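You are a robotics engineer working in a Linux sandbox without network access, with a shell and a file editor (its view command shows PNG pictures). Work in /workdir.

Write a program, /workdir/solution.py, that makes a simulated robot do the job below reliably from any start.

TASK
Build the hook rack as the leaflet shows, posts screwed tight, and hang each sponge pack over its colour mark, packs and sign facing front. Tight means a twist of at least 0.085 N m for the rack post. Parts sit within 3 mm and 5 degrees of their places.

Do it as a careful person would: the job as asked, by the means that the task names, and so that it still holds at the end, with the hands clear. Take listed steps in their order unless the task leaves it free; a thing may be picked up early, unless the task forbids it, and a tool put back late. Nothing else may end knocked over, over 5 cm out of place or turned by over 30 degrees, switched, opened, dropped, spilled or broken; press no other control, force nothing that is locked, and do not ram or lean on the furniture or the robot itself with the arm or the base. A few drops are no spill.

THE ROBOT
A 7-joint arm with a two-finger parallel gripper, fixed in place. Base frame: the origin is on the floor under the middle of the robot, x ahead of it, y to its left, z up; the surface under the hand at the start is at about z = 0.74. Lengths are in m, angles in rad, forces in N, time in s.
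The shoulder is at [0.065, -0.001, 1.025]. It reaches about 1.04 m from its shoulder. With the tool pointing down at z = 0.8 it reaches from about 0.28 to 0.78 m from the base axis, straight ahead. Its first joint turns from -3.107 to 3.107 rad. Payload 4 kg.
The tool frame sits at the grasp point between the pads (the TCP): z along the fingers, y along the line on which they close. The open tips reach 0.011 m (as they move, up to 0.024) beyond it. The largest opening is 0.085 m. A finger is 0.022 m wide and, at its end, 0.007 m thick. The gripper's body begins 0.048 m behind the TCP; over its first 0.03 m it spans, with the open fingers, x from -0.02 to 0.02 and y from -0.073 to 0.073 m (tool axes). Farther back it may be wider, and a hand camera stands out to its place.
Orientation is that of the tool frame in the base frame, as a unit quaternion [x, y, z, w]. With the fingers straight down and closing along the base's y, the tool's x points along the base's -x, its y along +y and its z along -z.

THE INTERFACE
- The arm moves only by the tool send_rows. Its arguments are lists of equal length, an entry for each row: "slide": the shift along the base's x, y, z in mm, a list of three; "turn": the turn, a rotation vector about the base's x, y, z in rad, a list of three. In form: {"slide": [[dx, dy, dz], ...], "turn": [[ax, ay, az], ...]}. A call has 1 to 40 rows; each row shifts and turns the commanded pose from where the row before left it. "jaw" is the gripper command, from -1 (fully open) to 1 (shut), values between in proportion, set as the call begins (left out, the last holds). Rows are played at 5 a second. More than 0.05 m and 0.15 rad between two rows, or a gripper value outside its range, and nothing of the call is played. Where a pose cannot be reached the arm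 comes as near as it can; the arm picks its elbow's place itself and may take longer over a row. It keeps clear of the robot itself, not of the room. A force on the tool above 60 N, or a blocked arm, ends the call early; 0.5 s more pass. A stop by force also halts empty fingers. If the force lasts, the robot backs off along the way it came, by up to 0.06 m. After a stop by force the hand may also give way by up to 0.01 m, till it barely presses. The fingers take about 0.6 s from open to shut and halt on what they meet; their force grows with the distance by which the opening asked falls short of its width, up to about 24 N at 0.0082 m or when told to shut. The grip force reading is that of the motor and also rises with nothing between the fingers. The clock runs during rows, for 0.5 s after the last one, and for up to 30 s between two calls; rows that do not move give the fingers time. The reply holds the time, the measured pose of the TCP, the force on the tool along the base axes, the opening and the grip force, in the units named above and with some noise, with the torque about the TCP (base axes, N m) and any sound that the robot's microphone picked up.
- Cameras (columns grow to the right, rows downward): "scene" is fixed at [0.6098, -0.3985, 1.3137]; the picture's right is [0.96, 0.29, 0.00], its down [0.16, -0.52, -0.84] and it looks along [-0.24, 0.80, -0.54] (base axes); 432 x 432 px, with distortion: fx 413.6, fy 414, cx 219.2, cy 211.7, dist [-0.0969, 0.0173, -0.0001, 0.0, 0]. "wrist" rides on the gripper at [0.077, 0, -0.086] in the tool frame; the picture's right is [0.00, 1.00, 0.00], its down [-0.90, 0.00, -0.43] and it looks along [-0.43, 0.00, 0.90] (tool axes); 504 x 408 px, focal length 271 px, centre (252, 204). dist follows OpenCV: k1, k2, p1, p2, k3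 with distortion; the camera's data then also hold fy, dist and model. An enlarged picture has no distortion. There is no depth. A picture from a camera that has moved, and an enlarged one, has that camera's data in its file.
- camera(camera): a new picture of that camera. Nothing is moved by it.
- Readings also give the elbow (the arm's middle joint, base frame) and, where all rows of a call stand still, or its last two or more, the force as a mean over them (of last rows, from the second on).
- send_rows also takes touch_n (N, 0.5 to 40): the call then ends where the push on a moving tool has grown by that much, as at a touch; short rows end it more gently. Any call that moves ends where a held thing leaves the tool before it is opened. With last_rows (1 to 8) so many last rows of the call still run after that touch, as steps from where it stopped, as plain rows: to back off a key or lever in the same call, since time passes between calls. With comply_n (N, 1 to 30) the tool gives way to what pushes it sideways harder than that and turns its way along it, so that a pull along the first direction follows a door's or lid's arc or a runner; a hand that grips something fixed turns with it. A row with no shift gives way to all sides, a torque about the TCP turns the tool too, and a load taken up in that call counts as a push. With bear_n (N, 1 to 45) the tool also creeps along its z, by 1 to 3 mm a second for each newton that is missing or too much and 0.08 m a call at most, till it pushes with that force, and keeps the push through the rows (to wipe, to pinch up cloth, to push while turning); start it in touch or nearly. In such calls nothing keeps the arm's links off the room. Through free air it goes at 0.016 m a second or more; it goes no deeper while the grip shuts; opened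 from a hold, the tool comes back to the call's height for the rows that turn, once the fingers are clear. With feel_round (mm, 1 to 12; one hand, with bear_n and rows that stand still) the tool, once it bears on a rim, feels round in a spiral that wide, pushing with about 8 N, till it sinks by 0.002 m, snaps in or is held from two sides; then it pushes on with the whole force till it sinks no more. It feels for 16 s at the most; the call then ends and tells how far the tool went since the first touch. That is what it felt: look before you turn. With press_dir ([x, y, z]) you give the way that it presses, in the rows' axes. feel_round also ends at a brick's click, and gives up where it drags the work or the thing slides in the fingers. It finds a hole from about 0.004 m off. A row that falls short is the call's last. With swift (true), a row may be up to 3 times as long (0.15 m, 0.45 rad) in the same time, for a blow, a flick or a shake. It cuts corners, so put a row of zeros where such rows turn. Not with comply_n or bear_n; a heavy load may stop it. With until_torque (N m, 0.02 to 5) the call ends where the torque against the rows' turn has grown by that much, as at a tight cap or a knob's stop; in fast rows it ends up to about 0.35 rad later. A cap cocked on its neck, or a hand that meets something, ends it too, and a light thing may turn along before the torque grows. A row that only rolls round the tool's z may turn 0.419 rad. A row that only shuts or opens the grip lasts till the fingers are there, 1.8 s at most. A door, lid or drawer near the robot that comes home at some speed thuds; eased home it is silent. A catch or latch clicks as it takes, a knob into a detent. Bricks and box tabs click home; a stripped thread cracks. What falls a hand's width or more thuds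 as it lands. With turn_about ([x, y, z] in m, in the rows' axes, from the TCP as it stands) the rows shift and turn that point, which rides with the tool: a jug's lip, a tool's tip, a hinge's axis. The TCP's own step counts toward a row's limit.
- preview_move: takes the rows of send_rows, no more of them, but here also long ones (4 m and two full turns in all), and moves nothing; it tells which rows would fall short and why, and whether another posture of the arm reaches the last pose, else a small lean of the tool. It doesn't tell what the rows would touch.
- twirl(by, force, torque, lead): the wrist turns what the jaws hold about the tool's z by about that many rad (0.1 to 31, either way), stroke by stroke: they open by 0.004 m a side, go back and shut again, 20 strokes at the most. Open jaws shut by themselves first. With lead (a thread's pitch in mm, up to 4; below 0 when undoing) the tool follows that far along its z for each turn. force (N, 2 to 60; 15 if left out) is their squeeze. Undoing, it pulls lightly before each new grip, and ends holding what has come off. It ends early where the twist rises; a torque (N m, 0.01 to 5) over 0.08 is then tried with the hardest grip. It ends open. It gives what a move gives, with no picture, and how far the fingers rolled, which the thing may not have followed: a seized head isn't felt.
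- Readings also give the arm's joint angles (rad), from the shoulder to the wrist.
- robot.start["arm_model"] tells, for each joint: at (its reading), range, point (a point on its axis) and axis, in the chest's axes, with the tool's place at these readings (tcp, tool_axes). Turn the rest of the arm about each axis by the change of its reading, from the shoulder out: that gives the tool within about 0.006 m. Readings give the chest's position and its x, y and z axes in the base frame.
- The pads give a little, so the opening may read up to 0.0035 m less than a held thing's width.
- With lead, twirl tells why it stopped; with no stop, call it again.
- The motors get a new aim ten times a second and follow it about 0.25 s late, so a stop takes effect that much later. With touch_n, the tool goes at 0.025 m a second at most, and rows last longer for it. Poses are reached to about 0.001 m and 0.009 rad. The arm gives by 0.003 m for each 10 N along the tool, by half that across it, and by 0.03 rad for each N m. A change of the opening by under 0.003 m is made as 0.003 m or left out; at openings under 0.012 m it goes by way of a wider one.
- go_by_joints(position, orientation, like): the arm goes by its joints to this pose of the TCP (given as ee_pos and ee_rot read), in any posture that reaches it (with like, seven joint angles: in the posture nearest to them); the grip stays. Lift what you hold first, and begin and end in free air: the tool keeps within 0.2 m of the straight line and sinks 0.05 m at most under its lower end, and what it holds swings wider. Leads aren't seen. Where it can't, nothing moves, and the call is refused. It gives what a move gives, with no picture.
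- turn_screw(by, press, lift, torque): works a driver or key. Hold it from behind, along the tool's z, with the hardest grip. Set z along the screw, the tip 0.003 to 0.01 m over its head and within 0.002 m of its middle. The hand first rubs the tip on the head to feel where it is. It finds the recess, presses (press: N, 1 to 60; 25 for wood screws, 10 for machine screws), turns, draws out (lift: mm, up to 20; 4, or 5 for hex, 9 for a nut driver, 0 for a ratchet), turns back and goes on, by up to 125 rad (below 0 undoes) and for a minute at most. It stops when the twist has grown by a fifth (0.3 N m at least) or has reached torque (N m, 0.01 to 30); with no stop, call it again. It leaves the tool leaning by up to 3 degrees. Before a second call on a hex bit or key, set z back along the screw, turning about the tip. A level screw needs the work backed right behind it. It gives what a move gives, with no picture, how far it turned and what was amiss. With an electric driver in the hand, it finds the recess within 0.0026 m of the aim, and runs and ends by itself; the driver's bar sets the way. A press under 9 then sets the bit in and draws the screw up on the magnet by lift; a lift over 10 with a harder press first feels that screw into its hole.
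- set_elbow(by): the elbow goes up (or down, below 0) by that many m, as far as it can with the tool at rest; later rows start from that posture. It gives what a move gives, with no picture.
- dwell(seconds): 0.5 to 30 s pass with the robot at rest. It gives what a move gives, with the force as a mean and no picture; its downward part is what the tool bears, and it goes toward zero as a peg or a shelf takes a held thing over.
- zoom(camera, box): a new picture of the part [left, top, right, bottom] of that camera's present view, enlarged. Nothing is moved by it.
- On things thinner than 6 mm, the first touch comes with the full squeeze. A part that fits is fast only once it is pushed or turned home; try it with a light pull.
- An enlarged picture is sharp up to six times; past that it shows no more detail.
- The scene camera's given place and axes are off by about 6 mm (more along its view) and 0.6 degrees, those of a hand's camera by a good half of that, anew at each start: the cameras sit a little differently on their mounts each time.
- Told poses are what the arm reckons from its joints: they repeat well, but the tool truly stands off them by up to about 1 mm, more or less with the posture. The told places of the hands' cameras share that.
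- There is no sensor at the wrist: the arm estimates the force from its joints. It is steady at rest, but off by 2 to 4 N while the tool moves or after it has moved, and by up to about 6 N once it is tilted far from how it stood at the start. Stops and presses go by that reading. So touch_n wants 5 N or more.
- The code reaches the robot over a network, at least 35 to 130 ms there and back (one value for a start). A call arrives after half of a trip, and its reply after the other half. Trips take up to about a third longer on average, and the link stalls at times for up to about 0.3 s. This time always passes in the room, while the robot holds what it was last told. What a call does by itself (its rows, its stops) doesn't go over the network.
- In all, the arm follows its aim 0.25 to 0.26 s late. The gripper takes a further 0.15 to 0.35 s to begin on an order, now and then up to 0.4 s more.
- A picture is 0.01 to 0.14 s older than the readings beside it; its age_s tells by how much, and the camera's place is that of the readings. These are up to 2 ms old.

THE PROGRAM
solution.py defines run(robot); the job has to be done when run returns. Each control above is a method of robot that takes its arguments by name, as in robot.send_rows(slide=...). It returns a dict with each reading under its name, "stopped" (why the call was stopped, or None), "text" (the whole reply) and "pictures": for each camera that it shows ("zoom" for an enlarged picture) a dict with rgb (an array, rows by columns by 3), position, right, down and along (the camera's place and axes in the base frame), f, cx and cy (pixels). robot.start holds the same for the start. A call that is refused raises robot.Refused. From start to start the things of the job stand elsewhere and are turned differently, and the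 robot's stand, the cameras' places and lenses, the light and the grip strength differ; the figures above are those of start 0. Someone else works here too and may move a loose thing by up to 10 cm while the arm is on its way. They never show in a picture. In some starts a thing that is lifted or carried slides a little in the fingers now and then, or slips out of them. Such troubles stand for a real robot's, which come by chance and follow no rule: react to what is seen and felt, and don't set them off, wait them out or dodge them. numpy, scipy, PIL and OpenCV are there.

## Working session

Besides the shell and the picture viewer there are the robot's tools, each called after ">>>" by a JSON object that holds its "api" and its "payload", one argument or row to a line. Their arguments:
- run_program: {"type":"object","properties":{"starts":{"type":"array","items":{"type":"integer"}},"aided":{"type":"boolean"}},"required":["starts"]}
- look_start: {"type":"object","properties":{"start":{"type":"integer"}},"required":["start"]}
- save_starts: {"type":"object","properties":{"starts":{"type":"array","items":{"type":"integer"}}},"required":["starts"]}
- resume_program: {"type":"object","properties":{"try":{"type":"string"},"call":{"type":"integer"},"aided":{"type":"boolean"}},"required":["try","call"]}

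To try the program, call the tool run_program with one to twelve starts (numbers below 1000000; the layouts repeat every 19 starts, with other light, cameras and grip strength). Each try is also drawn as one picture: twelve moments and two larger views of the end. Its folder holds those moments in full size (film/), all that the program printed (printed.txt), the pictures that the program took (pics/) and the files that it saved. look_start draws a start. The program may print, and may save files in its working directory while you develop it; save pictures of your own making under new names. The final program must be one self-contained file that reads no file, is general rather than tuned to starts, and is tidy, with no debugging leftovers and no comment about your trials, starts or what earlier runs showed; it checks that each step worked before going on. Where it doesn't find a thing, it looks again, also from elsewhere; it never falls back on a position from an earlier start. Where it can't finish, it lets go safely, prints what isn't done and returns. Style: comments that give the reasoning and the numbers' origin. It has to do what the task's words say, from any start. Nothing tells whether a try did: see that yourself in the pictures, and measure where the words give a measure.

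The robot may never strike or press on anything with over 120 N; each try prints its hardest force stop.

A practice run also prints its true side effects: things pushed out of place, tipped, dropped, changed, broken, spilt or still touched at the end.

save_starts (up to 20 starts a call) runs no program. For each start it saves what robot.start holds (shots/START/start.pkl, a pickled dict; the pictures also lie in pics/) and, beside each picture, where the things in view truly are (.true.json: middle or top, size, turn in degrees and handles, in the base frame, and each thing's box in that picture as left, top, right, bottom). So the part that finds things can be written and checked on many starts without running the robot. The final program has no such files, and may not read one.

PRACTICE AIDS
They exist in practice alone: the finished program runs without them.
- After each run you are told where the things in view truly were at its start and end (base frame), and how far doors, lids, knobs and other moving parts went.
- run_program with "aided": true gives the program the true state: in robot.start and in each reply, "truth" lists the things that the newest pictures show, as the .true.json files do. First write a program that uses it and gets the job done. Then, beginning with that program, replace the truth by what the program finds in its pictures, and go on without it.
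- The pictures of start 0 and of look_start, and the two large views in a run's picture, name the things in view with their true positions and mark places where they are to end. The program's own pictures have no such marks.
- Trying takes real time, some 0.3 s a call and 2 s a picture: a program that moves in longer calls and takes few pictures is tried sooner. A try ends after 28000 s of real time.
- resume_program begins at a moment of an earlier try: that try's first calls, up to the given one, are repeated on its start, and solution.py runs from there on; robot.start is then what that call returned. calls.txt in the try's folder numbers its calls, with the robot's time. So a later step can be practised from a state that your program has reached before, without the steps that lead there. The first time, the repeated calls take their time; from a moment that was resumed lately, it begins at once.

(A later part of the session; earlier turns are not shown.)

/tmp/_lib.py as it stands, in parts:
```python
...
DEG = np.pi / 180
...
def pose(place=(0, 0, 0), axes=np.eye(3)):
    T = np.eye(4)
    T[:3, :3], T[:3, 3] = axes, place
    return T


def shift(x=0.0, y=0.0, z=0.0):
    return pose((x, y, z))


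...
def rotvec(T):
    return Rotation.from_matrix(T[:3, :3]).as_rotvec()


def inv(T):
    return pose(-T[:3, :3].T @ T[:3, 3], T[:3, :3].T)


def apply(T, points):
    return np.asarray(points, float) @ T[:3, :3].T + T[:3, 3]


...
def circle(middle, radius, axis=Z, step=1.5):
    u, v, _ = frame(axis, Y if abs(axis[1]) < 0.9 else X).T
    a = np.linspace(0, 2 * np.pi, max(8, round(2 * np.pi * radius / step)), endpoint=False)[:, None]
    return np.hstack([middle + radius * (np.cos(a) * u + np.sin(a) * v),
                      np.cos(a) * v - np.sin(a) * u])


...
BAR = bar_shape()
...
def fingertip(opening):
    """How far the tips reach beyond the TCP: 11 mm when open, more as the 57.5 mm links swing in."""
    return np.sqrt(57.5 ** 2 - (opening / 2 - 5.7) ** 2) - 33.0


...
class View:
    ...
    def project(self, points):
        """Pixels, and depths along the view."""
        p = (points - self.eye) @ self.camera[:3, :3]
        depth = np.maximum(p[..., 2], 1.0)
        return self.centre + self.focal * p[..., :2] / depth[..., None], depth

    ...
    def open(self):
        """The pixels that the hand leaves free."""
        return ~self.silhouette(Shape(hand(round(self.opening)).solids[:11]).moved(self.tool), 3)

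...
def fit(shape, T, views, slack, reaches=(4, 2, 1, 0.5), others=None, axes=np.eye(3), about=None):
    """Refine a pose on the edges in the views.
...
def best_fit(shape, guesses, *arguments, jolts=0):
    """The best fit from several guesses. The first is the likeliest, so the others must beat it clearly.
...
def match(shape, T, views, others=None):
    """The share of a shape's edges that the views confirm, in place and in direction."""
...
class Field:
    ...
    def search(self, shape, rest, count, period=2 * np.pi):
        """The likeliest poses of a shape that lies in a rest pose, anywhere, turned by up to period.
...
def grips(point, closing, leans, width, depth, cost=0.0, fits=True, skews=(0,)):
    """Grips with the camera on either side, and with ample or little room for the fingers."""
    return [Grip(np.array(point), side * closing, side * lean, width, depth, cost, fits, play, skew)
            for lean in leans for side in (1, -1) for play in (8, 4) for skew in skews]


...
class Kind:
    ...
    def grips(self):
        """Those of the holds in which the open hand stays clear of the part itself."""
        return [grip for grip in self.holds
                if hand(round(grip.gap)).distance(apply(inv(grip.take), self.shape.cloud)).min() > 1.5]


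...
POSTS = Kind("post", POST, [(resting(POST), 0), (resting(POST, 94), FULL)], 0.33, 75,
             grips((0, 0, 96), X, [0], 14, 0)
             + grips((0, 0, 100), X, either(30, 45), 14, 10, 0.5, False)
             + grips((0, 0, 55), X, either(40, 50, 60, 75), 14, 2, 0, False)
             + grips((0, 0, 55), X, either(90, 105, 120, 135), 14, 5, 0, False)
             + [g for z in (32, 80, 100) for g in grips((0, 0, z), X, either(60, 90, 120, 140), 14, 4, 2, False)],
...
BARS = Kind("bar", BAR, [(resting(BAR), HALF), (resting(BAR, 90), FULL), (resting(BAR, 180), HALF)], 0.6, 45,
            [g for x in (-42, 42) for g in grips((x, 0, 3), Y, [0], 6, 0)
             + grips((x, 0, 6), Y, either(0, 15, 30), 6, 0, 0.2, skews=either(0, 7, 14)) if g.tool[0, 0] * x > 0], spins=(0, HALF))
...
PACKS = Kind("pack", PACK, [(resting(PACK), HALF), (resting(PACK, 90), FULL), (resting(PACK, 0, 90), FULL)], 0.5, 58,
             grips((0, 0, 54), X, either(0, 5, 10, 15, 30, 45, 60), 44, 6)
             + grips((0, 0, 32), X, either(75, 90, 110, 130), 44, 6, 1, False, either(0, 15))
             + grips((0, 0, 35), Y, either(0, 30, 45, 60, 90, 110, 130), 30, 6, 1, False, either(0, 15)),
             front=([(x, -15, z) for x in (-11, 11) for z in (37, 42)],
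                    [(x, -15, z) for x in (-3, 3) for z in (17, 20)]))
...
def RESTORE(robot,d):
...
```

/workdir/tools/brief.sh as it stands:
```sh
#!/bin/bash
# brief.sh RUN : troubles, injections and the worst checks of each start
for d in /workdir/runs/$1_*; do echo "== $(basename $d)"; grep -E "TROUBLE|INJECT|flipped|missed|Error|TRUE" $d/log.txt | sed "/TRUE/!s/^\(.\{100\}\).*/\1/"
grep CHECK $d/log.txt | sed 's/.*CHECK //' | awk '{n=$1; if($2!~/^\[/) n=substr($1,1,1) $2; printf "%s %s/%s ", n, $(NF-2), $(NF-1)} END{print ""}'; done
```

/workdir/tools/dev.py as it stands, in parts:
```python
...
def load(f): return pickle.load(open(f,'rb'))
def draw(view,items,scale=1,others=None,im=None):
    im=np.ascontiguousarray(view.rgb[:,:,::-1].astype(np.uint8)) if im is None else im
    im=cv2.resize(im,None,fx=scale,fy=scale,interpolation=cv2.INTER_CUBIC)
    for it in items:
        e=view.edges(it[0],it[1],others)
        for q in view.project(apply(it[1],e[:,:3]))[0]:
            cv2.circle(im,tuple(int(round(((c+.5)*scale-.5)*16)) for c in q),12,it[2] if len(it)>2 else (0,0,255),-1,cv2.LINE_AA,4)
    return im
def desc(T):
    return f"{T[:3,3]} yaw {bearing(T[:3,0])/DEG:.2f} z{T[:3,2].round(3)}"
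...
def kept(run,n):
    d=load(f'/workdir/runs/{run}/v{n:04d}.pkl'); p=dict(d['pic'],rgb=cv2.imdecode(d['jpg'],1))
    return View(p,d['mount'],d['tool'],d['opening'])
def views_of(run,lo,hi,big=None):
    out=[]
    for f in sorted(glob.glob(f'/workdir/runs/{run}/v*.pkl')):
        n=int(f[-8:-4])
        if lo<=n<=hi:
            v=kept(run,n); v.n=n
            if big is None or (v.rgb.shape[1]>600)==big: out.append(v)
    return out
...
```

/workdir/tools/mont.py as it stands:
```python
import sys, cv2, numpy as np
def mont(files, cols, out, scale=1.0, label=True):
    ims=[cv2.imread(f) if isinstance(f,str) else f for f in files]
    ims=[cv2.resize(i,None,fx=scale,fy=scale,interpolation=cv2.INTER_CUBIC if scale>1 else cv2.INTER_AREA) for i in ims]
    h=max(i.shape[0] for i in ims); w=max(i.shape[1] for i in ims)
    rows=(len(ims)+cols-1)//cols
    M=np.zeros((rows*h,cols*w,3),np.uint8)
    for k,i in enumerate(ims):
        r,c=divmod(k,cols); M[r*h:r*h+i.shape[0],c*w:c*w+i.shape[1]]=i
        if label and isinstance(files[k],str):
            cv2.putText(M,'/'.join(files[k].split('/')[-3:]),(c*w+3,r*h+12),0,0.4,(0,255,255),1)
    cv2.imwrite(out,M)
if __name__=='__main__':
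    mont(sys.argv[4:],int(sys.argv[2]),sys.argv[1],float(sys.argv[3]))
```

>>> {"api": "run_program", "payload": {
  "starts": [2,4,7,8,9,10],
  "aided": true
}}

```text
start 2: the program ran to its end; ended at 933 s after 413 calls; force stops 0; side effects: none; picture: runs/019_start2/film.png
truly, at the start (base frame, m): hook rack base middle [0.539, 0.392, 0.751], turned -46.0 degrees; notched bar middle [0.413, 0.293, 0.749], turned 137.0 degrees; saddle hook middle [0.561, 0.106, 0.771], turned -56.0 degrees; saddle hook middle [0.586, 0.068, 0.771], turned -56.0 degrees; saddle hook middle [0.611, 0.031, 0.771], turned -56.0 degrees; pink sponge pack middle [0.324, 0.472, 0.785], turned -37.0 degrees; orange sponge pack middle [0.397, 0.577, 0.785], turned -42.0 degrees; purple sponge pack middle [0.303, 0.551, 0.785], turned -36.0 degrees; hook rack sign middle [0.505, 0.277, 0.766], turned -43.0 degrees; rack post middle [0.671, 0.259, 0.818], turned 110.0 degrees; rack post middle [0.746, 0.222, 0.818], turned 114.0 degrees; face powder box middle [0.145, 0.555, 0.752], turned -45.0 degrees; mascara box middle [0.212, 0.636, 0.751], turned -45.0 degrees; address label middle [0.32, 0.688, 0.815], turned -45.0 degrees; brown carton right bottom flap middle [0.058, 0.674, 0.744], turned to -0.0 degrees (shut 90.0, open 0.0); brown carton back bottom flap middle [0.034, 0.692, 0.751], turned to 0.0 degrees (shut 90.0, open 0.0)
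truly, at the end (base frame, m): hook rack base middle [0.539, 0.392, 0.751], turned -46.0 degrees; notched bar middle [0.564, 0.416, 0.881], turned -46.0 degrees; saddle hook middle [0.543, 0.396, 0.876], turned -46.0 degrees; saddle hook middle [0.592, 0.345, 0.876], turned -46.0 degrees; saddle hook middle [0.495, 0.447, 0.876], turned -46.0 degrees; pink sponge pack middle [0.491, 0.444, 0.837], turned -46.0 degrees; orange sponge pack middle [0.541, 0.394, 0.838], turned -46.0 degrees; purple sponge pack middle [0.59, 0.343, 0.838], turned -46.0 degrees; hook rack sign middle [0.564, 0.416, 0.916], turned -46.0 degrees; rack post middle [0.651, 0.326, 0.831], turned 121.0 degrees; rack post middle [0.478, 0.507, 0.831], turned -43.0 degrees; hook holder middle [0.604, 0.081, 0.76], turned -56.0 degrees; face powder box middle [0.145, 0.555, 0.752], turned -45.0 degrees
truly, parts that move: brown carton right bottom flap turns from 90 (shut) to 0 (open) degrees: -0 at the start, -0 to -0 on the way, -0 at the end; brown carton back bottom flap turns from 90 (shut) to 0 (open) degrees: 0 at the start, 0 to 0 on the way, 0 at the end; brown carton right wall turns from 90 (shut) to 0 (open) degrees: 2 at the start, 2 to 2 on the way, 2 at the end; brown carton right top flap turns from 90 (shut) to 0 (open) degrees: -0 at the start, -0 to -0 on the way, -0 at the end
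Setback: the arm stopped: stopped in row 8: the held thing left the tool; the c
DONE

start 4: the program ran to its end; ended at 894 s after 525 calls; force stops 0; side effects: none; picture: runs/019_start4/film.png
truly, at the start (base frame, m): hook rack base middle [0.438, 0.414, 0.751], turned -62.0 degrees; notched bar middle [0.326, 0.189, 0.749], turned 144.0 degrees; saddle hook middle [0.495, 0.164, 0.771], turned -27.0 degrees; saddle hook middle [0.535, 0.144, 0.771], turned -27.0 degrees; saddle hook middle [0.575, 0.123, 0.771], turned -27.0 degrees; pink sponge pack middle [0.205, 0.46, 0.785], turned -62.0 degrees; orange sponge pack middle [0.319, 0.592, 0.785], turned -52.0 degrees; purple sponge pack middle [0.147, 0.418, 0.785], turned -38.0 degrees; hook rack sign middle [0.359, 0.295, 0.766], turned -47.0 degrees; rack post middle [0.652, 0.315, 0.818], turned 141.0 degrees; rack post middle [0.601, 0.236, 0.818], turned 148.0 degrees; hook holder middle [0.545, 0.163, 0.76], turned -27.0 degrees; lip balm middle [0.643, 0.014, 0.773], turned -45.0 degrees; wrapped soap middle [0.59, -0.039, 0.765], turned -45.0 degrees; face cream jar middle [0.694, 0.065, 0.762], turned -45.0 degrees; roll-on perfume middle [0.742, 0.113, 0.78], turned -45.0 degrees
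truly, at the end (base frame, m): hook rack base middle [0.438, 0.414, 0.751], turned -62.0 degrees; notched bar middle [0.326, 0.189, 0.749], turned 144.0 degrees; saddle hook middle [0.495, 0.164, 0.771], turned -27.0 degrees; saddle hook middle [0.535, 0.144, 0.771], turned -27.0 degrees; saddle hook middle [0.575, 0.123, 0.771], turned -27.0 degrees; pink sponge pack middle [0.205, 0.46, 0.785], turned -62.0 degrees; orange sponge pack middle [0.296, 0.602, 0.785], turned -50.0 degrees; purple sponge pack middle [0.147, 0.418, 0.785], turned -38.0 degrees; hook rack sign middle [0.359, 0.295, 0.766], turned -47.0 degrees; rack post middle [0.518, 0.464, 0.819], turned 171.0 degrees; rack post middle [0.347, 0.636, 0.75], turned -23.0 degrees; hook holder middle [0.545, 0.163, 0.76], turned -27.0 degrees
truly, parts that move: brown carton back top flap turns from 90 (shut) to 0 (open) degrees: 0 at the start, 0 to 0 on the way, 0 at the end; brown carton right top flap turns from 90 (shut) to 0 (open) degrees: -0 at the start, -0 to -0 on the way, -0 at the end; brown carton back bottom flap turns from 90 (shut) to 0 (open) degrees: 0 at the start, 0 to 0 on the way, 0 at the end; brown carton right bottom flap turns from 90 (shut) to 0 (open) degrees: -0 at the start, -0 to -0 on the way, -0 at the end
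Setback: the left post isn't in its place
Setback: no grip takes the post to its place
Setback: no grip takes the post to its place
Setback: no grip takes the post to its place
Setback: no grip takes the post to its place
Setback: no grip takes the post to its place
('NOT DONE', 'left post')

start 7: the program ran to its end; ended at 902 s after 407 calls; force stops 0; side effects: none; picture: runs/019_start7/film.png
truly, at the start (base frame, m): hook rack base middle [0.464, 0.445, 0.751], turned -41.0 degrees; notched bar middle [0.364, 0.364, 0.749], turned -31.0 degrees; saddle hook middle [0.366, 0.153, 0.771], turned -47.0 degrees; saddle hook middle [0.396, 0.12, 0.771], turned -47.0 degrees; saddle hook middle [0.426, 0.087, 0.771], turned -47.0 degrees; pink sponge pack middle [0.169, 0.4, 0.785], turned -47.0 degrees; orange sponge pack middle [0.342, 0.603, 0.785], turned 34.0 degrees; purple sponge pack middle [0.196, 0.449, 0.785], turned 156.0 degrees; hook rack sign middle [0.332, 0.297, 0.766], turned -45.0 degrees; rack post middle [0.638, 0.287, 0.818], turned 135.0 degrees; rack post middle [0.558, 0.246, 0.818], turned 125.0 degrees; label feeder middle [0.223, 0.733, 0.777], turned -45.0 degrees; mascara box middle [0.071, 0.636, 0.751], turned -45.0 degrees; face powder box middle [0.004, 0.555, 0.752], turned -45.0 degrees; hook holder middle [0.412, 0.135, 0.76], turned -47.0 degrees; hook rack leaflet middle [0.657, 0.57, 0.873], turned -46.0 degrees
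truly, at the end (base frame, m): hook rack base middle [0.464, 0.446, 0.751], turned -41.0 degrees; notched bar middle [0.487, 0.472, 0.882], turned -41.0 degrees; saddle hook middle [0.468, 0.45, 0.876], turned -41.0 degrees; saddle hook middle [0.52, 0.404, 0.876], turned -41.0 degrees; saddle hook middle [0.415, 0.497, 0.876], turned -41.0 degrees; pink sponge pack middle [0.412, 0.492, 0.837], turned -41.0 degrees; orange sponge pack middle [0.466, 0.447, 0.837], turned -41.0 degrees; purple sponge pack middle [0.518, 0.402, 0.837], turned -41.0 degrees; hook rack sign middle [0.486, 0.471, 0.917], turned -41.0 degrees; rack post middle [0.393, 0.554, 0.831], turned 166.0 degrees; rack post middle [0.581, 0.39, 0.831], turned 141.0 degrees; hook holder middle [0.412, 0.135, 0.76], turned -47.0 degrees
truly, parts that move: brown carton back top flap turns from 90 (shut) to 0 (open) degrees: 0 at the start, 0 to 0 on the way, 0 at the end; brown carton back wall turns from 90 (shut) to 0 (open) degrees: 178 at the start, 178 to 178 on the way, 178 at the end; brown carton right top flap turns from 90 (shut) to 0 (open) degrees: -0 at the start, -0 to -0 on the way, -0 at the end; brown carton back bottom flap turns from 90 (shut) to 0 (open) degrees: 0 at the start, 0 to 0 on the way, 0 at the end; brown carton right bottom flap turns from 90 (shut) to 0 (open) degrees: -0 at the start, -0 to -0 on the way, -0 at the end; brown carton right wall turns from 90 (shut) to 0 (open) degrees: 2 at the start, 2 to 2 on the way, 2 at the end
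DONE

start 8: the program ran to its end; ended at 653 s after 237 calls; force stops 0; side effects: none; picture: runs/019_start8/film.png
truly, at the start (base frame, m): hook rack base middle [0.468, 0.451, 0.751], turned -48.0 degrees; notched bar middle [0.433, 0.191, 0.749], turned 131.0 degrees; saddle hook middle [0.54, 0.224, 0.771], turned -45.0 degrees; saddle hook middle [0.572, 0.192, 0.771], turned -45.0 degrees; saddle hook middle [0.604, 0.16, 0.771], turned -45.0 degrees; pink sponge pack middle [0.32, 0.584, 0.785], turned -69.0 degrees; orange sponge pack middle [0.341, 0.65, 0.785], turned -59.0 degrees; purple sponge pack middle [0.219, 0.492, 0.785], turned -47.0 degrees; hook rack sign middle [0.346, 0.371, 0.766], turned -44.0 degrees; rack post middle [0.649, 0.32, 0.75], turned -76.0 degrees; rack post middle [0.701, 0.28, 0.75], turned -11.0 degrees; hook holder middle [0.588, 0.207, 0.76], turned -45.0 degrees; wrapped soap middle [0.661, 0.032, 0.765], turned -45.0 degrees; lip balm middle [0.714, 0.085, 0.773], turned -45.0 degrees
truly, at the end (base frame, m): hook rack base middle [0.468, 0.451, 0.751], turned -48.0 degrees; notched bar middle [0.433, 0.191, 0.749], turned 131.0 degrees; saddle hook middle [0.54, 0.224, 0.771], turned -45.0 degrees; saddle hook middle [0.572, 0.192, 0.771], turned -45.0 degrees; saddle hook middle [0.604, 0.16, 0.771], turned -45.0 degrees; pink sponge pack middle [0.32, 0.584, 0.785], turned -69.0 degrees; orange sponge pack middle [0.341, 0.65, 0.785], turned -59.0 degrees; purple sponge pack middle [0.219, 0.492, 0.785], turned -47.0 degrees; hook rack sign middle [0.346, 0.371, 0.766], turned -44.0 degrees; rack post middle [0.577, 0.381, 0.831], turned 144.0 degrees; rack post middle [0.41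, 0.567, 0.831], turned 133.0 degrees; hook holder middle [0.588, 0.207, 0.76], turned -45.0 degrees
truly, parts that move: brown carton right wall turns from 90 (shut) to 0 (open) degrees: 2 at the start, 2 to 2 on the way, 2 at the end; brown carton right bottom flap turns from 90 (shut) to 0 (open) degrees: -0 at the start, -0 to -0 on the way, -0 at the end; brown carton back bottom flap turns from 90 (shut) to 0 (open) degrees: 0 at the start, 0 to 0 on the way, 0 at the end
Setback: there is no way to grip the bar
Setback: there is no way to grip the bar
Setback: there is no way to grip the bar
Setback: there is no way to grip the bar
Setback: there is no way to grip the bar
Setback: there is no way to grip the bar
('NOT DONE', 'bar')

start 9: the program ran to its end; ended at 1941 s after 1270 calls; force stops 0; side effects: none; picture: runs/019_start9/film.png
truly, at the start (base frame, m): hook rack base middle [0.448, 0.327, 0.751], turned -41.0 degrees; notched bar middle [0.431, 0.11, 0.749], turned 136.0 degrees; saddle hook middle [0.569, 0.155, 0.771], turned -44.0 degrees; saddle hook middle [0.601, 0.124, 0.771], turned -44.0 degrees; saddle hook middle [0.633, 0.093, 0.771], turned -44.0 degrees; pink sponge pack middle [0.289, 0.448, 0.785], turned -49.0 degrees; orange sponge pack middle [0.327, 0.579, 0.785], turned -48.0 degrees; purple sponge pack middle [0.268, 0.244, 0.785], turned -58.0 degrees; hook rack sign middle [0.411, 0.217, 0.766], turned -44.0 degrees; rack post middle [0.619, 0.225, 0.818], turned 131.0 degrees; rack post middle [0.738, 0.211, 0.818], turned 121.0 degrees; hook rack leaflet middle [0.622, 0.47, 0.873], turned -36.0 degrees; hook holder middle [0.616, 0.139, 0.76], turned -44.0 degrees
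truly, at the end (base frame, m): hook rack base middle [0.448, 0.328, 0.751], turned -41.0 degrees; notched bar middle [0.471, 0.354, 0.882], turned 139.0 degrees; saddle hook middle [0.505, 0.286, 0.875], turned -41.0 degrees; saddle hook middle [0.453, 0.332, 0.875], turned -41.0 degrees; saddle hook middle [0.399, 0.379, 0.875], turned -41.0 degrees; pink sponge pack middle [0.397, 0.376, 0.836], turned -41.0 degrees; orange sponge pack middle [0.45, 0.329, 0.837], turned -41.0 degrees; purple sponge pack middle [0.442, 0.211, 0.785], turned -44.0 degrees; hook rack sign middle [0.409, 0.215, 0.767], turned -44.0 degrees; rack post middle [0.378, 0.436, 0.831], turned 152.0 degrees; rack post middle [0.565, 0.271, 0.831], turned -154.0 degrees; hook holder middle [0.617, 0.14, 0.76], turned -43.0 degrees
truly, parts that move: brown carton back top flap turns from 90 (shut) to 0 (open) degrees: 0 at the start, 0 to 0 on the way, 0 at the end; brown carton right top flap turns from 90 (shut) to 0 (open) degrees: -0 at the start, -0 to -0 on the way, -0 at the end; brown carton right wall turns from 90 (shut) to 0 (open) degrees: 2 at the start, 2 to 2 on the way, 2 at the end; brown carton right bottom flap turns from 90 (shut) to 0 (open) degrees: -0 at the start, -0 to -0 on the way, -0 at the end; brown carton back bottom flap turns from 90 (shut) to 0 (open) degrees: 0 at the start, 0 to 0 on the way, 0 at the end; brown carton back wall turns from 90 (shut) to 0 (open) degrees: 178 at the start, 178 to 178 on the way, 178 at the end
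Setback: the pack isn't where it was
Setback: the arm stopped: stopped in row 17: the held thing left the tool; the 
Setback: no pack is to be found
Setback: no pack is to be found
Setback: no pack is to be found
Setback: no pack is to be found
('NOT DONE', 'right pack')

start 10: the program ran to its end; ended at 1411 s after 685 calls; force stops 0; side effects: none; picture: runs/019_start10/film.png
truly, at the start (base frame, m): hook rack base middle [0.528, 0.302, 0.751], turned 117.0 degrees; notched bar middle [0.494, 0.037, 0.749], turned 128.0 degrees; saddle hook middle [0.604, 0.07, 0.771], turned -40.0 degrees; saddle hook middle [0.639, 0.041, 0.771], turned -40.0 degrees; saddle hook middle [0.674, 0.012, 0.771], turned -40.0 degrees; pink sponge pack middle [0.347, 0.426, 0.785], turned -8.0 degrees; orange sponge pack middle [0.431, 0.494, 0.785], turned -53.0 degrees; purple sponge pack middle [0.209, 0.303, 0.785], turned -11.0 degrees; hook rack sign middle [0.45, 0.202, 0.766], turned -45.0 degrees; rack post middle [0.7, 0.167, 0.818], turned 107.0 degrees; rack post middle [0.761, 0.221, 0.818], turned 112.0 degrees; address label middle [0.285, 0.582, 0.815], turned -45.0 degrees; face powder box middle [0.11, 0.449, 0.752], turned -45.0 degrees; mascara box middle [0.177, 0.53, 0.751], turned -45.0 degrees; label feeder middle [0.33, 0.626, 0.777], turned -45.0 degrees
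truly, at the end (base frame, m): hook rack base middle [0.529, 0.303, 0.751], turned 117.0 degrees; notched bar middle [0.498, 0.287, 0.881], turned 117.0 degrees; saddle hook middle [0.524, 0.299, 0.876], turned 117.0 degrees; saddle hook middle [0.555, 0.237, 0.876], turned 117.0 degrees; saddle hook middle [0.492, 0.362, 0.876], turned 117.0 degrees; pink sponge pack middle [0.559, 0.239, 0.838], turned 117.0 degrees; orange sponge pack middle [0.528, 0.302, 0.838], turned 117.0 degrees; purple sponge pack middle [0.495, 0.364, 0.838], turned 116.0 degrees; hook rack sign middle [0.498, 0.287, 0.916], turned 117.0 degrees; rack post middle [0.554, 0.175, 0.831], turned 122.0 degrees; rack post middle [0.441, 0.398, 0.831], turned -107.0 degrees; hook holder middle [0.653, 0.058, 0.76], turned -39.0 degrees; face powder box middle [0.11, 0.449, 0.752], turned -45.0 degrees; address label middle [0.285, 0.582, 0.815], turned -45.0 degrees
truly, parts that move: brown carton back top flap turns from 90 (shut) to 0 (open) degrees: 0 at the start, 0 to 0 on the way, 0 at the end; brown carton right wall turns from 90 (shut) to 0 (open) degrees: 2 at the start, 2 to 2 on the way, 2 at the end; brown carton right top flap turns from 90 (shut) to 0 (open) degrees: -0 at the start, -0 to -0 on the way, -0 at the end; brown carton right bottom flap turns from 90 (shut) to 0 (open) degrees: -0 at the start, -0 to -0 on the way, -0 at the end; brown carton back bottom flap turns from 90 (shut) to 0 (open) degrees: 0 at the start, 0 to 0 on the way, 0 at the end
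Setback: the arm stopped: stopped in row 9: the held thing left the tool; the c
Setback: the arm stopped: stopped in row 30: the held thing left the tool; the 
Setback: the arm stopped: stopped in row 11: the held thing left the tool; the 
DONE
```

```bash
cd /workdir; bash tools/brief.sh 019 | cut -c1-330; cut -c1-190 runs/019_start4/log.txt | sed -n 1,50p
```

```text
== 019_start10
[317] TROUBLE the arm stopped: stopped in row 9: the held thing left the tool; the commanded pose is
[421] TROUBLE the arm stopped: stopped in row 30: the held thing left the tool; the commanded pose i
[492] TROUBLE the arm stopped: stopped in row 11: the held thing left the tool; the commanded pose i
[685] TRUE bar[0,35,141]y0t1 hook[-1,6,136]y0t5 hook[-71,7,136]y0t5 hook[69,6,136]y0t5 pack[-71,2,98]y0t1 pack[0,1,98]y0t1 pack[70,3,98]y-1t1 sign[0,35,176]y0t1 post[-125,36,91]y5t0 post[125,35,91]y136t0
lpost 0.4/0.63 rpost 0.8/0.67 bar 0.2/0.75 lhook 0.5/0.72 mhook 0.8/0.75 rhook 0.3/0.74 lpack 0.5/0.69 mpack 0.5/0.69 rpack 0.9/0.69 sign 0.9/0.84 lpost 1.4/0.63 rpost 1.0/0.64 bar 0.7/0.66 lhook 1.1/0.45 mhook 1.2/0.47 rhook 1.2/0.45 lpack 0.7/0.6 mpack 1.0/0.58 rpack 1.2/0.54 sign 0.7/0.82 
== 019_start2
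[275] TROUBLE the arm stopped: stopped in row 8: the held thing left the tool; the commanded pose is
[413] TRUE bar[0,35,141]y0t2 hook[0,6,136]y0t5 hook[71,5,136]y0t5 hook[-70,7,136]y0t5 pack[-71,2,97]y0t1 pack[0,3,98]y0t1 pack[71,3,98]y0t1 sign[0,35,176]y0t2 post[125,35,91]y167t0 post[-125,36,91]y3t0
lpost 1.1/0.62 rpost 1.0/0.62 bar 0.4/0.7 lhook 1.1/0.75 mhook 1.0/0.76 rhook 1.1/0.74 lpack 1.3/0.65 mpack 1.2/0.7 rpack 1.5/0.69 sign 2.1/0.82 lpost 0.8/0.61 rpost 0.7/0.6 bar 2.3/0.77 lhook 1.3/0.54 mhook 1.3/0.57 rhook 1.5/0.56 lpack 0.7/0.66 mpack 1.4/0.65 rpack 1.4/0.67 sign 0.6/0.69 
== 019_start4
[99] TROUBLE the left post isn't in its place
[183] TROUBLE no grip takes the post to its place
[268] TROUBLE no grip takes the post to its place
[353] TROUBLE no grip takes the post to its place
[438] TROUBLE no grip takes the post to its place
[523] TROUBLE no grip takes the post to its place
[525] TRUE bar[146,-205,9]y-154t0 hook[247,-67,31]y35t3 hook[284,-41,31]y35t3 hook[321,-16,31]y35t3 pack[-150,-184,45]y0t0 pack[-233,-37,45]y12t0 pack[-140,-255,45]y24t0 sign[68,-126,26]y15t0 post[-7,94,79]y-127t0 post[-239,24,10]y39t94
lpost 5.9/0.07 lpost 11.6/0.06 
== 019_start7
[245] missed [  4.25  25.36 -36.85] [-0.12  0.05 -0.02] [1.611, -0.075, -0.164, 2.241, 0.173, 0.88, 
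[407] TRUE bar[0,35,142]y0t3 hook[0,6,136]y0t6 hook[70,5,136]y0t6 hook[-70,6,136]y0t6 pack[-69,1,97]y0t1 pack[1,2,97]y0t1 pack[70,2,97]y0t1 sign[0,33,177]y0t3 post[-124,35,91]y-153t0 post[125,34,91]y-178t0
lpost 0.9/0.63 rpost 1.3/0.65 bar 0.5/0.69 lhook 0.8/0.74 mhook 0.8/0.71 rhook 0.6/0.7 lpack 1.5/0.71 mpack 0.9/0.72 rpack 1.7/0.69 sign 3.0/0.64 lpost 0.6/0.6 rpost 0.8/0.63 bar 2.1/0.7 lhook 1.6/0.57 mhook 1.6/0.6 rhook 1.8/0.53 lpack 1.5/0.66 mpack 1.2/0.66 rpack 1.4/0.67 sign 1.3/0.57 
== 019_start8
[200] TROUBLE there is no way to grip the bar
[207] TROUBLE there is no way to grip the bar
[214] TROUBLE there is no way to grip the bar
[221] TROUBLE there is no way to grip the bar
[228] TROUBLE there is no way to grip the bar
[235] TROUBLE there is no way to grip the bar
[237] TRUE bar[170,-200,9]y179t0 hook[217,-98,31]y3t3 hook[262,-96,31]y3t3 hook[307,-94,31]y3t3 pack[-198,-21,45]y-21t0 pack[-233,39,45]y-11t0 pack[-197,-158,45]y1t0 sign[-22,-144,26]y4t0 post[125,34,91]y-168t0 post[-125,35,91]y-179t0
lpost 0.6/0.57 rpost 1.5/0.58 
== 019_start9
[329] TROUBLE the pack isn't where it was
[388] TROUBLE the arm stopped: stopped in row 17: the held thing left the tool; the commanded pose i
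[590] TROUBLE no pack is to be found
[815] TROUBLE no pack is to be found
[1041] TROUBLE no pack is to be found
[1268] TROUBLE no pack is to be found
[1270] TRUE bar[0,35,142]y-180t4 hook[71,6,135]y0t7 hook[1,6,135]y0t7 hook[-70,6,135]y0t7 pack[-70,3,96]y0t1 pack[1,2,97]y0t0 pack[72,-92,45]y-3t40 sign[45,-111,27]y-3t7 post[-124,36,91]y-167t0 post[126,34,91]y-113t0
lpost 1.0/0.56 rpost 1.3/0.58 bar 0.3/0.71 lhook 1.2/0.75 mhook 0.6/0.73 rhook 0.6/0.75 lpack 0.8/0.71 mpack 0.9/0.72 
[28] mount [3.31 1.38 5.39] [-0.56  2.84 -4.38] [438.4 414.3 740. ] yaw -62.5 z[-0.  0.  1.] 0.7304740093608119
[56] elbow 1.9 [0.923, 0.222, -0.92, 1.812, 0.539, 1.056, -1.223] [1.33, 0.147, -0.412, 1.822, 0.394, 1.0, -1.087] [0.1 0.1 0.3]
[60] stock sign360,295,765:0.70 bar326,189,748:0.66 pack147,419,784:0.69 pack320,592,784:0.65 pack206,460,785:0.63 post602,236,819:0.64 post652,315,819:0.61 holder546,163,759:0.56 hook536,14
[60] SNAP 0 0 time 71.5
[66] close post [601.8 235.8 739.5] yaw 41.2 z[-0. -0.  1.] 0.53 [-0.15 -0.2  -0.62]
[66] plan post True 0.01 (14, 30, array([ 0.,  0., -1.]), array([608.14,  -0.  ,   1.11,   0.05]), array([664.46,   0.  ,   1.29,   0.01]))
[69] hover 15 [601.5 235.9 739.5] yaw 116.1 z[-0.  0.  1.] 0.53
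[71] hover 0 [601.5 235.8 739.4] yaw 116.0 z[0. 0. 1.] 0.57
[73] closed 13.6 29.9 [-0.3  1.3 -1. ]
[75] hold [-3.02 -0.11  3.33] [0.33 0.56 0.01] 0.6
[77] hold [-4.38  0.02  5.39] [0.29 1.04 0.  ] 0.59
[78] rack [ 0.11 -0.69 -0.39] 0.05 0.65
[79] stopped [414.  545.4 881.4] [0.2 1.4 0. ] 13.6 stopped in row 15: the force on the tool changed by as much as was asked; the commanded po None
[80] hold [-4.43  0.06  5.6 ] [0.08 0.8  0.01] 0.61
[80] short 3.87 3.86 [0.2 1.4 0. ]
[81] twirl 142.0 3.5 3.870426001256728 [-0.12, -0.2, -0.03] fingers rolled: 2.967; strokes: 2; stopped: the grip shut on nothing
[90] rack [ 0.13  0.69 -0.47] -0.04 0.55
[90] CHECK left post [-3.51  4.5   1.47] [3.37 2.14 0.7 ] 5.9 0.07 154.1
[99] CHECK left post [-4.93  9.19 -5.05] [0.47 1.07 2.71] 11.6 0.06 162.9
[99] TROUBLE the left post isn't in its place
[100] SNAP 0 1 time 167.6
[106] close post [652.3 315.1 739.3] yaw 45.5 z[-0. -0.  1.] 0.54 [-0.01 -0.12 -0.69]
[106] plan post True inf None
[106] plan post False 0.09 (14, 30, array([ 0.,  0., -1.]), array([685.53,  -0.  ,   1.35,   0.05]), array([666.02,   0.  ,   1.28,  -0.01]))
[109] hover 15 [652.  315.4 739.3] yaw -59.4 z[-0. -0.  1.] 0.55
[111] hover 0 [651.9 315.2 739.3] yaw -59.3 z[-0. -0.  1.] 0.6
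[113] closed 14.0 29.8 [-0.8 -0.4  0.5]
[115] hold [-2.27  0.17  4.13] [-0.02  0.92 -0.  ] 0.61
[117] hold [-2.44  0.19  4.51] [-0.02  0.96 -0.01] 0.6
[127] close post [518.2 464.  739.2] yaw -47.5 z[-0. -0.  1.] 0.53 [ 1.73  0.95 -0.88]
[127] plan post True inf None
[127] plan post False 0.01 (14, 30, array([ 0.,  0., -1.]), array([665.92,   0.  ,   1.27,  -0.05]), array([666.02,   0.  ,   1.28,  -0.01]))
[130] hover 15 [517.5 463.9 739.1] yaw -47.6 z[-0. -0.  1.] 0.52
[132] hover 0 [517.5 463.8 739.1] yaw -47.6 z[-0. -0.  1.] 0.55
[134] closed 14.0 29.9 [ 0.3  1.1 -0.4]
[136] hold [-1.58  0.04  2.54] [ 0.07 -0.04 -0.  ] 0.58
[138] hold [-1.93  0.03  3.44] [0.01 0.16 0.  ] 0.57
[148] close post [519.  463.9 739.5] yaw -46.8 z[-0. -0.  1.] 0.51 [1.56 1.05 0.58]
[148] plan post True inf None
[148] plan post False 0.01 (14, 30, array([ 0.,  0., -1.]), array([667.43,  -0.  ,   1.28,  -0.04]), array([666.02,   0.  ,   1.28,  -0.01]))
[151] hover 15 [518.9 464.4 739.4] yaw -46.8 z[-0. -0.  1.] 0.53
[153] hover 0 [518.6 463.8 739.4] yaw -46.8 z[-0. -0.  1.] 0.52
[155] closed 14.0 29.8 [-1.1  2.5 -1.5]
[157] hold [-1.91  0.17  3.27] [ 0.36  0.33 -0.01] 0.6
[159] hold [-2.49  0.15  3.59] [ 0.32  0.4  -0.01] 0.61
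[169] close post [518.3 463.5 739.3] yaw -45.5 z[-0. -0.  1.] 0.52 [ 1.52  0.08 -0.09]
[169] plan post True inf None
[169] plan post False 0.0 (14, 30, array([ 0.,  0., -1.]), array([666.32,  -0.  ,   1.28,  -0.01]), array([666.02,   0.  ,   1.28,  -0.01]))
[172] hover 15 [518.2 463.4 739.3] yaw -45.5 z[-0. -0.  1.] 0.49
[174] hover 0 [518.1 463.5 739.3] yaw -45.5 z[-0. -0.  1.] 0.53
```

```bash
cd /workdir && grep -E "stock|plan bar|close bar" runs/019_start8/log.txt | cut -c1-330 | head -8; cat > /tmp/a.py <<'E'
exec(open('/workdir/tools/dev.py').read())
V=views_of('019_start8',190,200)
job=RESTORE(None,load('/workdir/runs/019_start8/snap2_1.pkl')); s=job.scene
bar=[t for t in s.loose if t.kind is BARS][0]; print(desc(bar.pose))
im=draw(V[0],[(BAR,bar.pose)],1.5)
for q in V[0].project(s.clutter)[0]: cv2.circle(im,tuple(np.int32(q*1.5)),2,(0,255,0),-1)
v=kept('019_start4',77); job=RESTORE(None,load('/workdir/runs/019_start4/snap0.pkl'))
im2=cv2.resize(v.rgb[:,:,::-1],None,fx=1.5,fy=1.5)
cv2.imwrite('/workdir/view/a.png',np.hstack([im,im2]))
E
python3 /tmp/a.py
```

```text
[67] stock sign347,371,766:0.74 bar434,191,749:0.71 pack342,650,785:0.71 pack321,584,785:0.69 pack220,492,785:0.69 post703,280,750:0.55 post651,320,749:0.47 holder589,207,759:0.60 hook573,192,771:0.57 hook605,161,771:0.55 hook541,224,770:0.51
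[200] close bar [433.9 191.4 740.5] yaw 130.9 z[0.02 0.02 1.  ] 0.63 [0.4  0.4  0.86]
[200] plan bar True inf None
[200] plan bar False inf None
[200] plan bar False inf None
[207] close bar [433.5 191.1 739.9] yaw 130.6 z[0.02 0.02 1.  ] 0.62 [-0.36 -0.33 -0.61]
[207] plan bar True inf None
[207] plan bar False inf None
[433.94 191.44 740.49] yaw 130.89 z[0.02 0.02 1.  ]
```

View /workdir/view/a.png

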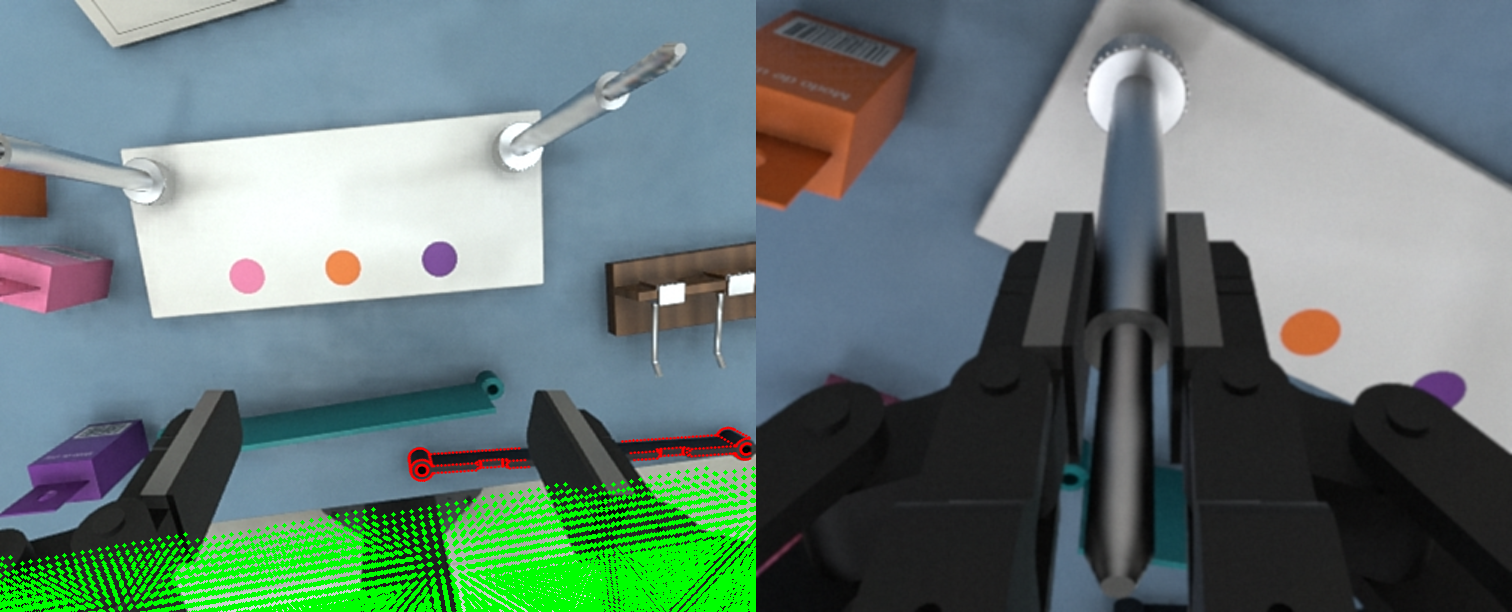

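```bash
cd /workdir && cat > /tmp/a.py <<'E'
import re,glob,numpy as np
for f in sorted(glob.glob('/workdir/runs/01[679]_*/log.txt')):
    kind=None; seq=[]; out=[]
    def flush():
        if seq and max(max(abs(s[0]),abs(s[1])/1.5,abs(s[2])/2) for s in seq)>1.6: out.append(f"{kind}{lean}:"+' '.join(f"({s[0]:.1f},{s[1]:.1f},{s[2]:.0f})" for s in seq[:4]))
    for l in open(f):
        m=re.search(r'plan (\w+) \w+ [\d.]+ \(.*?array\(\[(.*?)\]',l)
        if m: flush(); seq=[]; kind=m[1]; lean=round(np.degrees(np.arccos(-float(m[2].split(',')[2]))))
        m=re.search(r'hold \[(.*?)\] \[(.*?)\]',l)
        if m:
            a=[float(x) for x in m[1].split()]; b=[float(x) for x in m[2].split()]; seq.append((a[0],a[2],b[1]))
    flush()
    print(f.split('/')[-2],*out[:6],sep=' | ')
E
python3 /tmp/a.py | cut -c1-520
```

```text
016_start0
016_start1
016_start16 | post0:(-0.7,1.8,0) (-0.6,1.9,1) (-1.6,2.4,1) | sign0:(0.1,1.9,-2) (-0.4,-0.4,0) (-0.5,-1.1,-0) (-0.6,-1.6,-0)
016_start17 | post0:(-3.4,6.4,0) (-1.9,3.5,0) (-2.0,7.8,-0)
016_start5 | bar8:(-0.1,2.5,4) (-0.4,0.7,2) (-0.5,-0.8,1) (0.3,5.7,7) | hook0:(0.1,-0.6,1) (0.2,-0.4,3) (0.4,-0.4,4) | pack0:(-1.7,1.7,1) (-2.1,1.9,1) (-1.9,1.8,1) | pack0:(-1.6,2.6,1) (-1.5,2.4,1) (-1.0,2.5,-2) (-0.9,2.3,-3) | pack0:(-1.7,1.6,1) (-1.8,2.2,1) | pack0:(-2.0,1.7,1) (-2.3,1.9,1) (-2.3,2.0,1)
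017_start0 | post0:(-2.1,1.8,0) (-2.0,2.0,1) (-3.6,3.7,1) | post0:(-3.2,3.6,1) (-3.0,3.2,1) (-2.2,2.0,2)
017_start1 | post0:(-0.3,0.4,-0) (-0.5,0.3,0) (-0.8,7.6,-2) | post60:(0.4,-1.1,-1) (0.3,-0.9,-4) | post0:(-0.4,0.8,-0) (-0.7,1.0,-0) (-0.7,7.6,-2) | pack0:(-0.8,1.4,0) (-1.0,3.1,0) (-1.2,3.3,0) | pack0:(-0.2,0.4,0) (0.6,4.6,-0) (0.5,4.2,-0) | pack0:(-0.5,0.5,0) (-0.3,1.0,0) (-0.7,0.9,1) (-0.4,0.7,0)
017_start16 | post0:(-1.2,1.5,0) (-1.6,2.4,1) (-3.5,7.7,1) | sign0:(0.3,1.0,-2) (-0.2,-1.5,0) (0.5,-4.7,-2) (0.1,-4.0,-3)
017_start17 | post0:(-0.0,1.2,0) (0.3,0.4,-0) (-0.3,8.4,-1) | post0:(-2.1,2.1,0) (-1.8,1.4,0) (-2.2,6.1,-0) | hook60:(-0.6,-0.2,-1) (-1.7,0.2,-1) | hook45:(-2.4,2.7,6) (-2.5,2.0,6)
017_start5 | post0:(0.6,-0.3,-0) (0.1,0.1,-0) (0.3,9.0,-3) | post0:(0.5,0.0,-0) (0.3,-0.3,-0) (0.8,9.1,-3) | bar8:(0.4,1.9,3) (0.2,0.7,2) (0.2,-0.3,0) | hook0:(0.5,-0.5,1) (0.5,-0.1,2) (0.1,-0.1,3) | sign0:(0.2,-0.7,-0) (0.3,-2.0,1) (0.3,-2.9,1)
017_start6 | post0:(-1.0,0.7,0) (0.0,-0.8,0) (-1.4,5.1,-1) | post90:(-1.3,3.7,-3) (-0.8,0.7,-1) | post0:(-0.9,1.1,0) (-0.1,-0.3,0) (0.8,9.2,-3)
019_start10 | post0:(-0.7,1.3,0) (-0.7,1.5,0) (-1.7,6.6,-0) | post0:(0.6,-1.5,0) (0.8,-1.6,0) (1.7,6.7,-2) | pack0:(-2.4,3.7,2) (-2.0,7.5,4) (-2.0,7.6,3) | sign0:(0.3,1.1,-1) (-0.5,1.3,3) (-0.6,0.9,2) (-0.6,-0.6,4)
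019_start2 | post0:(-1.1,1.4,0) (-0.8,0.9,0) (-1.0,8.0,-1) | post0:(-0.5,-0.1,-0) (-0.2,-0.3,-0) (-1.1,7.1,-2) | pack0:(-1.2,1.7,1) (-1.7,1.7,1) (-1.4,0.6,1) | sign0:(0.2,5.9,0) (0.1,4.7,1) (0.1,3.9,1) (0.2,2.3,1)
019_start4 | post0:(-3.0,3.3,1) (-4.4,5.4,1) (-4.4,5.6,1) | post0:(-2.3,4.1,1) (-2.4,4.5,1) | post0:(-1.6,2.5,-0) (-1.9,3.4,0) | post0:(-1.9,3.3,0) (-2.5,3.6,0) | post0:(-2.4,2.5,0) (-2.9,2.9,0) | post0:(-3.0,2.1,0) (-4.1,3.3,1)
019_start7 | post0:(0.6,-0.3,-0) (0.3,-0.3,-0) (0.2,8.3,-3) | hook0:(1.3,-1.8,1) (1.1,-1.6,3) (0.9,-1.9,3) | hook14:(0.7,-0.3,4) (0.1,0.3,4) (0.4,-0.2,3)
019_start8 | post0:(0.0,0.2,-0) (-0.1,0.2,-0) (0.2,9.8,-3) | post0:(-0.4,0.6,0) (0.9,-1.0,-0) (1.8,7.7,-3)
019_start9 | post0:(-1.2,1.0,-0) (-1.9,2.3,0) (-2.5,6.2,-0) | bar0:(0.5,0.1,1) (0.1,1.9,3) (0.2,1.5,4) (-0.0,1.5,4) | pack0:(-2.1,2.0,2)
```

```bash
cd /workdir && cat > /tmp/a.py <<'E'
exec(open('/workdir/tools/dev.py').read())
def test(run,n,kind,grips):
    v=kept(run,n); best=None
    for g in grips:
        T=v.tool@inv(g.tool); s=match(kind.shape,fit(kind.shape,T,[v],(3,0.3,3,0.5,4,0.5),(3,1.5,0.7,0.4),None,v.tool[:3,:3])[0],[v])
        if best is None or s>best[0]: best=(s,g)
    g=best[1]; pads_=apply(v.tool,(0,0,fingertip(v.opening)-8)); out=[]
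    for x in (3,0,-2,-4):
        T0=pose(v.tool[:3,0]*x)@v.tool@inv(g.tool)
        T,s=best_fit(kind.shape,[shift(z=-d)@T0 for d in (0,4,8,-3)],[v],(0.25,0.3,3,0.5,4,0.5),(3,1.5,0.7,0.4),None,v.tool[:3,:3],pads_)
        D=inv(v.tool)@T@g.tool; p=Z*(fingertip(v.opening)-8); d=apply(D,p)-p
        out.append(f"({d[0]:.1f},{d[2]:.1f},{rotvec(D)[1]/DEG:.1f}):{s:.2f}")
    print(run,n,*out)
for n in (75,77,80,115,117,136): test('019_start4',n,POSTS,POSTS.grips[:2])
import re
for run in ('019_start10','019_start9','019_start2'):
    kind=None
    for l in open(f'/workdir/runs/{run}/log.txt'):
        m=re.search(r'plan (\w+)',l)
        if m: kind=m[1]; k=0
        m=re.match(r'\[(\d+)\] hold',l)
        if m and kind=='pack' and k==1: test(run,int(m[1]),PACKS,[g for g in PACKS.grips if g.fits and abs(g.tool[2,2])>0.999 and g.gap>58])
        if m: k+=1
E
python3 /tmp/a.py
```

```text
019_start4 75 (2.9,-5.1,-1.4):0.47 (-0.1,-1.0,-0.4):0.53 (-2.1,1.5,0.0):0.59 (-4.0,1.3,1.3):0.59
019_start4 77 (2.9,-4.8,-0.4):0.34 (-0.1,-1.3,-0.8):0.48 (-2.1,1.4,0.1):0.55 (-4.0,4.0,0.7):0.61
019_start4 80 (2.8,-4.7,-0.6):0.37 (-0.2,-1.1,-1.0):0.50 (-2.1,1.6,-0.3):0.59 (-4.0,4.1,0.4):0.62
019_start4 115 (2.8,-0.4,-1.5):0.43 (-0.2,0.3,-0.0):0.57 (-2.1,2.8,0.4):0.61 (-3.9,5.2,1.1):0.61
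019_start4 117 (2.8,-0.4,-1.6):0.42 (-0.1,0.2,-0.1):0.55 (-2.1,2.7,0.4):0.60 (-3.8,5.0,1.0):0.59
019_start4 136 (2.9,-4.3,-1.4):0.44 (-0.1,-0.3,-0.7):0.54 (-2.0,2.1,-0.1):0.57 (-3.9,4.9,0.5):0.55
019_start10 346 (3.0,-1.1,-1.2):0.18 (0.0,2.4,0.6):0.16 (-2.0,1.0,3.6):0.15 (-4.0,0.1,0.5):0.09
019_start10 368 (2.9,-1.8,-3.4):0.16 (-2.7,-5.2,2.1):0.33 (-4.7,-2.7,3.3):0.37 (-4.0,-3.5,2.9):0.35
019_start10 389 (2.8,-3.9,-1.5):0.42 (-0.3,-0.0,0.3):0.75 (-1.7,1.8,1.2):0.76 (-3.5,4.1,2.3):0.59
019_start10 450 (3.2,9.9,1.2):0.24 (0.1,-5.1,-2.0):0.18 (-2.0,-2.8,-0.7):0.13 (-4.0,-0.4,0.4):0.11
019_start10 472 (5.5,1.0,2.1):0.23 (2.7,-1.1,-0.8):0.18 (0.7,-1.2,-4.3):0.16 (-1.2,-2.8,-7.0):0.16
019_start10 521 (2.9,-4.0,-1.7):0.45 (-0.4,0.9,-0.2):0.74 (-1.7,2.7,0.6):0.78 (-3.6,5.1,1.8):0.62
019_start10 630 (3.0,-1.6,1.4):0.35 (-0.0,2.3,2.5):0.44 (-1.2,4.5,3.8):0.56 (-2.3,6.1,5.1):0.61
019_start9 277 (2.9,-3.8,-1.9):0.41 (-0.1,-0.0,-0.0):0.71 (-1.8,2.0,1.0):0.68 (-3.6,4.3,2.0):0.51
019_start9 306 (2.9,-3.8,-1.3):0.50 (-0.0,-0.1,0.5):0.71 (-1.7,2.5,1.2):0.65 (-3.6,4.8,2.3):0.50
019_start2 304 (2.9,-2.9,-1.4):0.42 (-0.1,1.1,0.2):0.68 (-1.6,3.1,1.1):0.65 (-3.6,5.6,2.2):0.46
019_start2 333 (2.8,-3.5,-0.4):0.43 (0.0,-0.5,-1.9):0.67 (-1.8,1.8,-0.9):0.62 (-3.6,4.9,2.2):0.53
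019_start2 362 (2.9,-2.6,-0.9):0.41 (0.0,1.4,0.5):0.58 (-1.6,3.9,1.4):0.58 (-3.9,5.5,0.3):0.37
```

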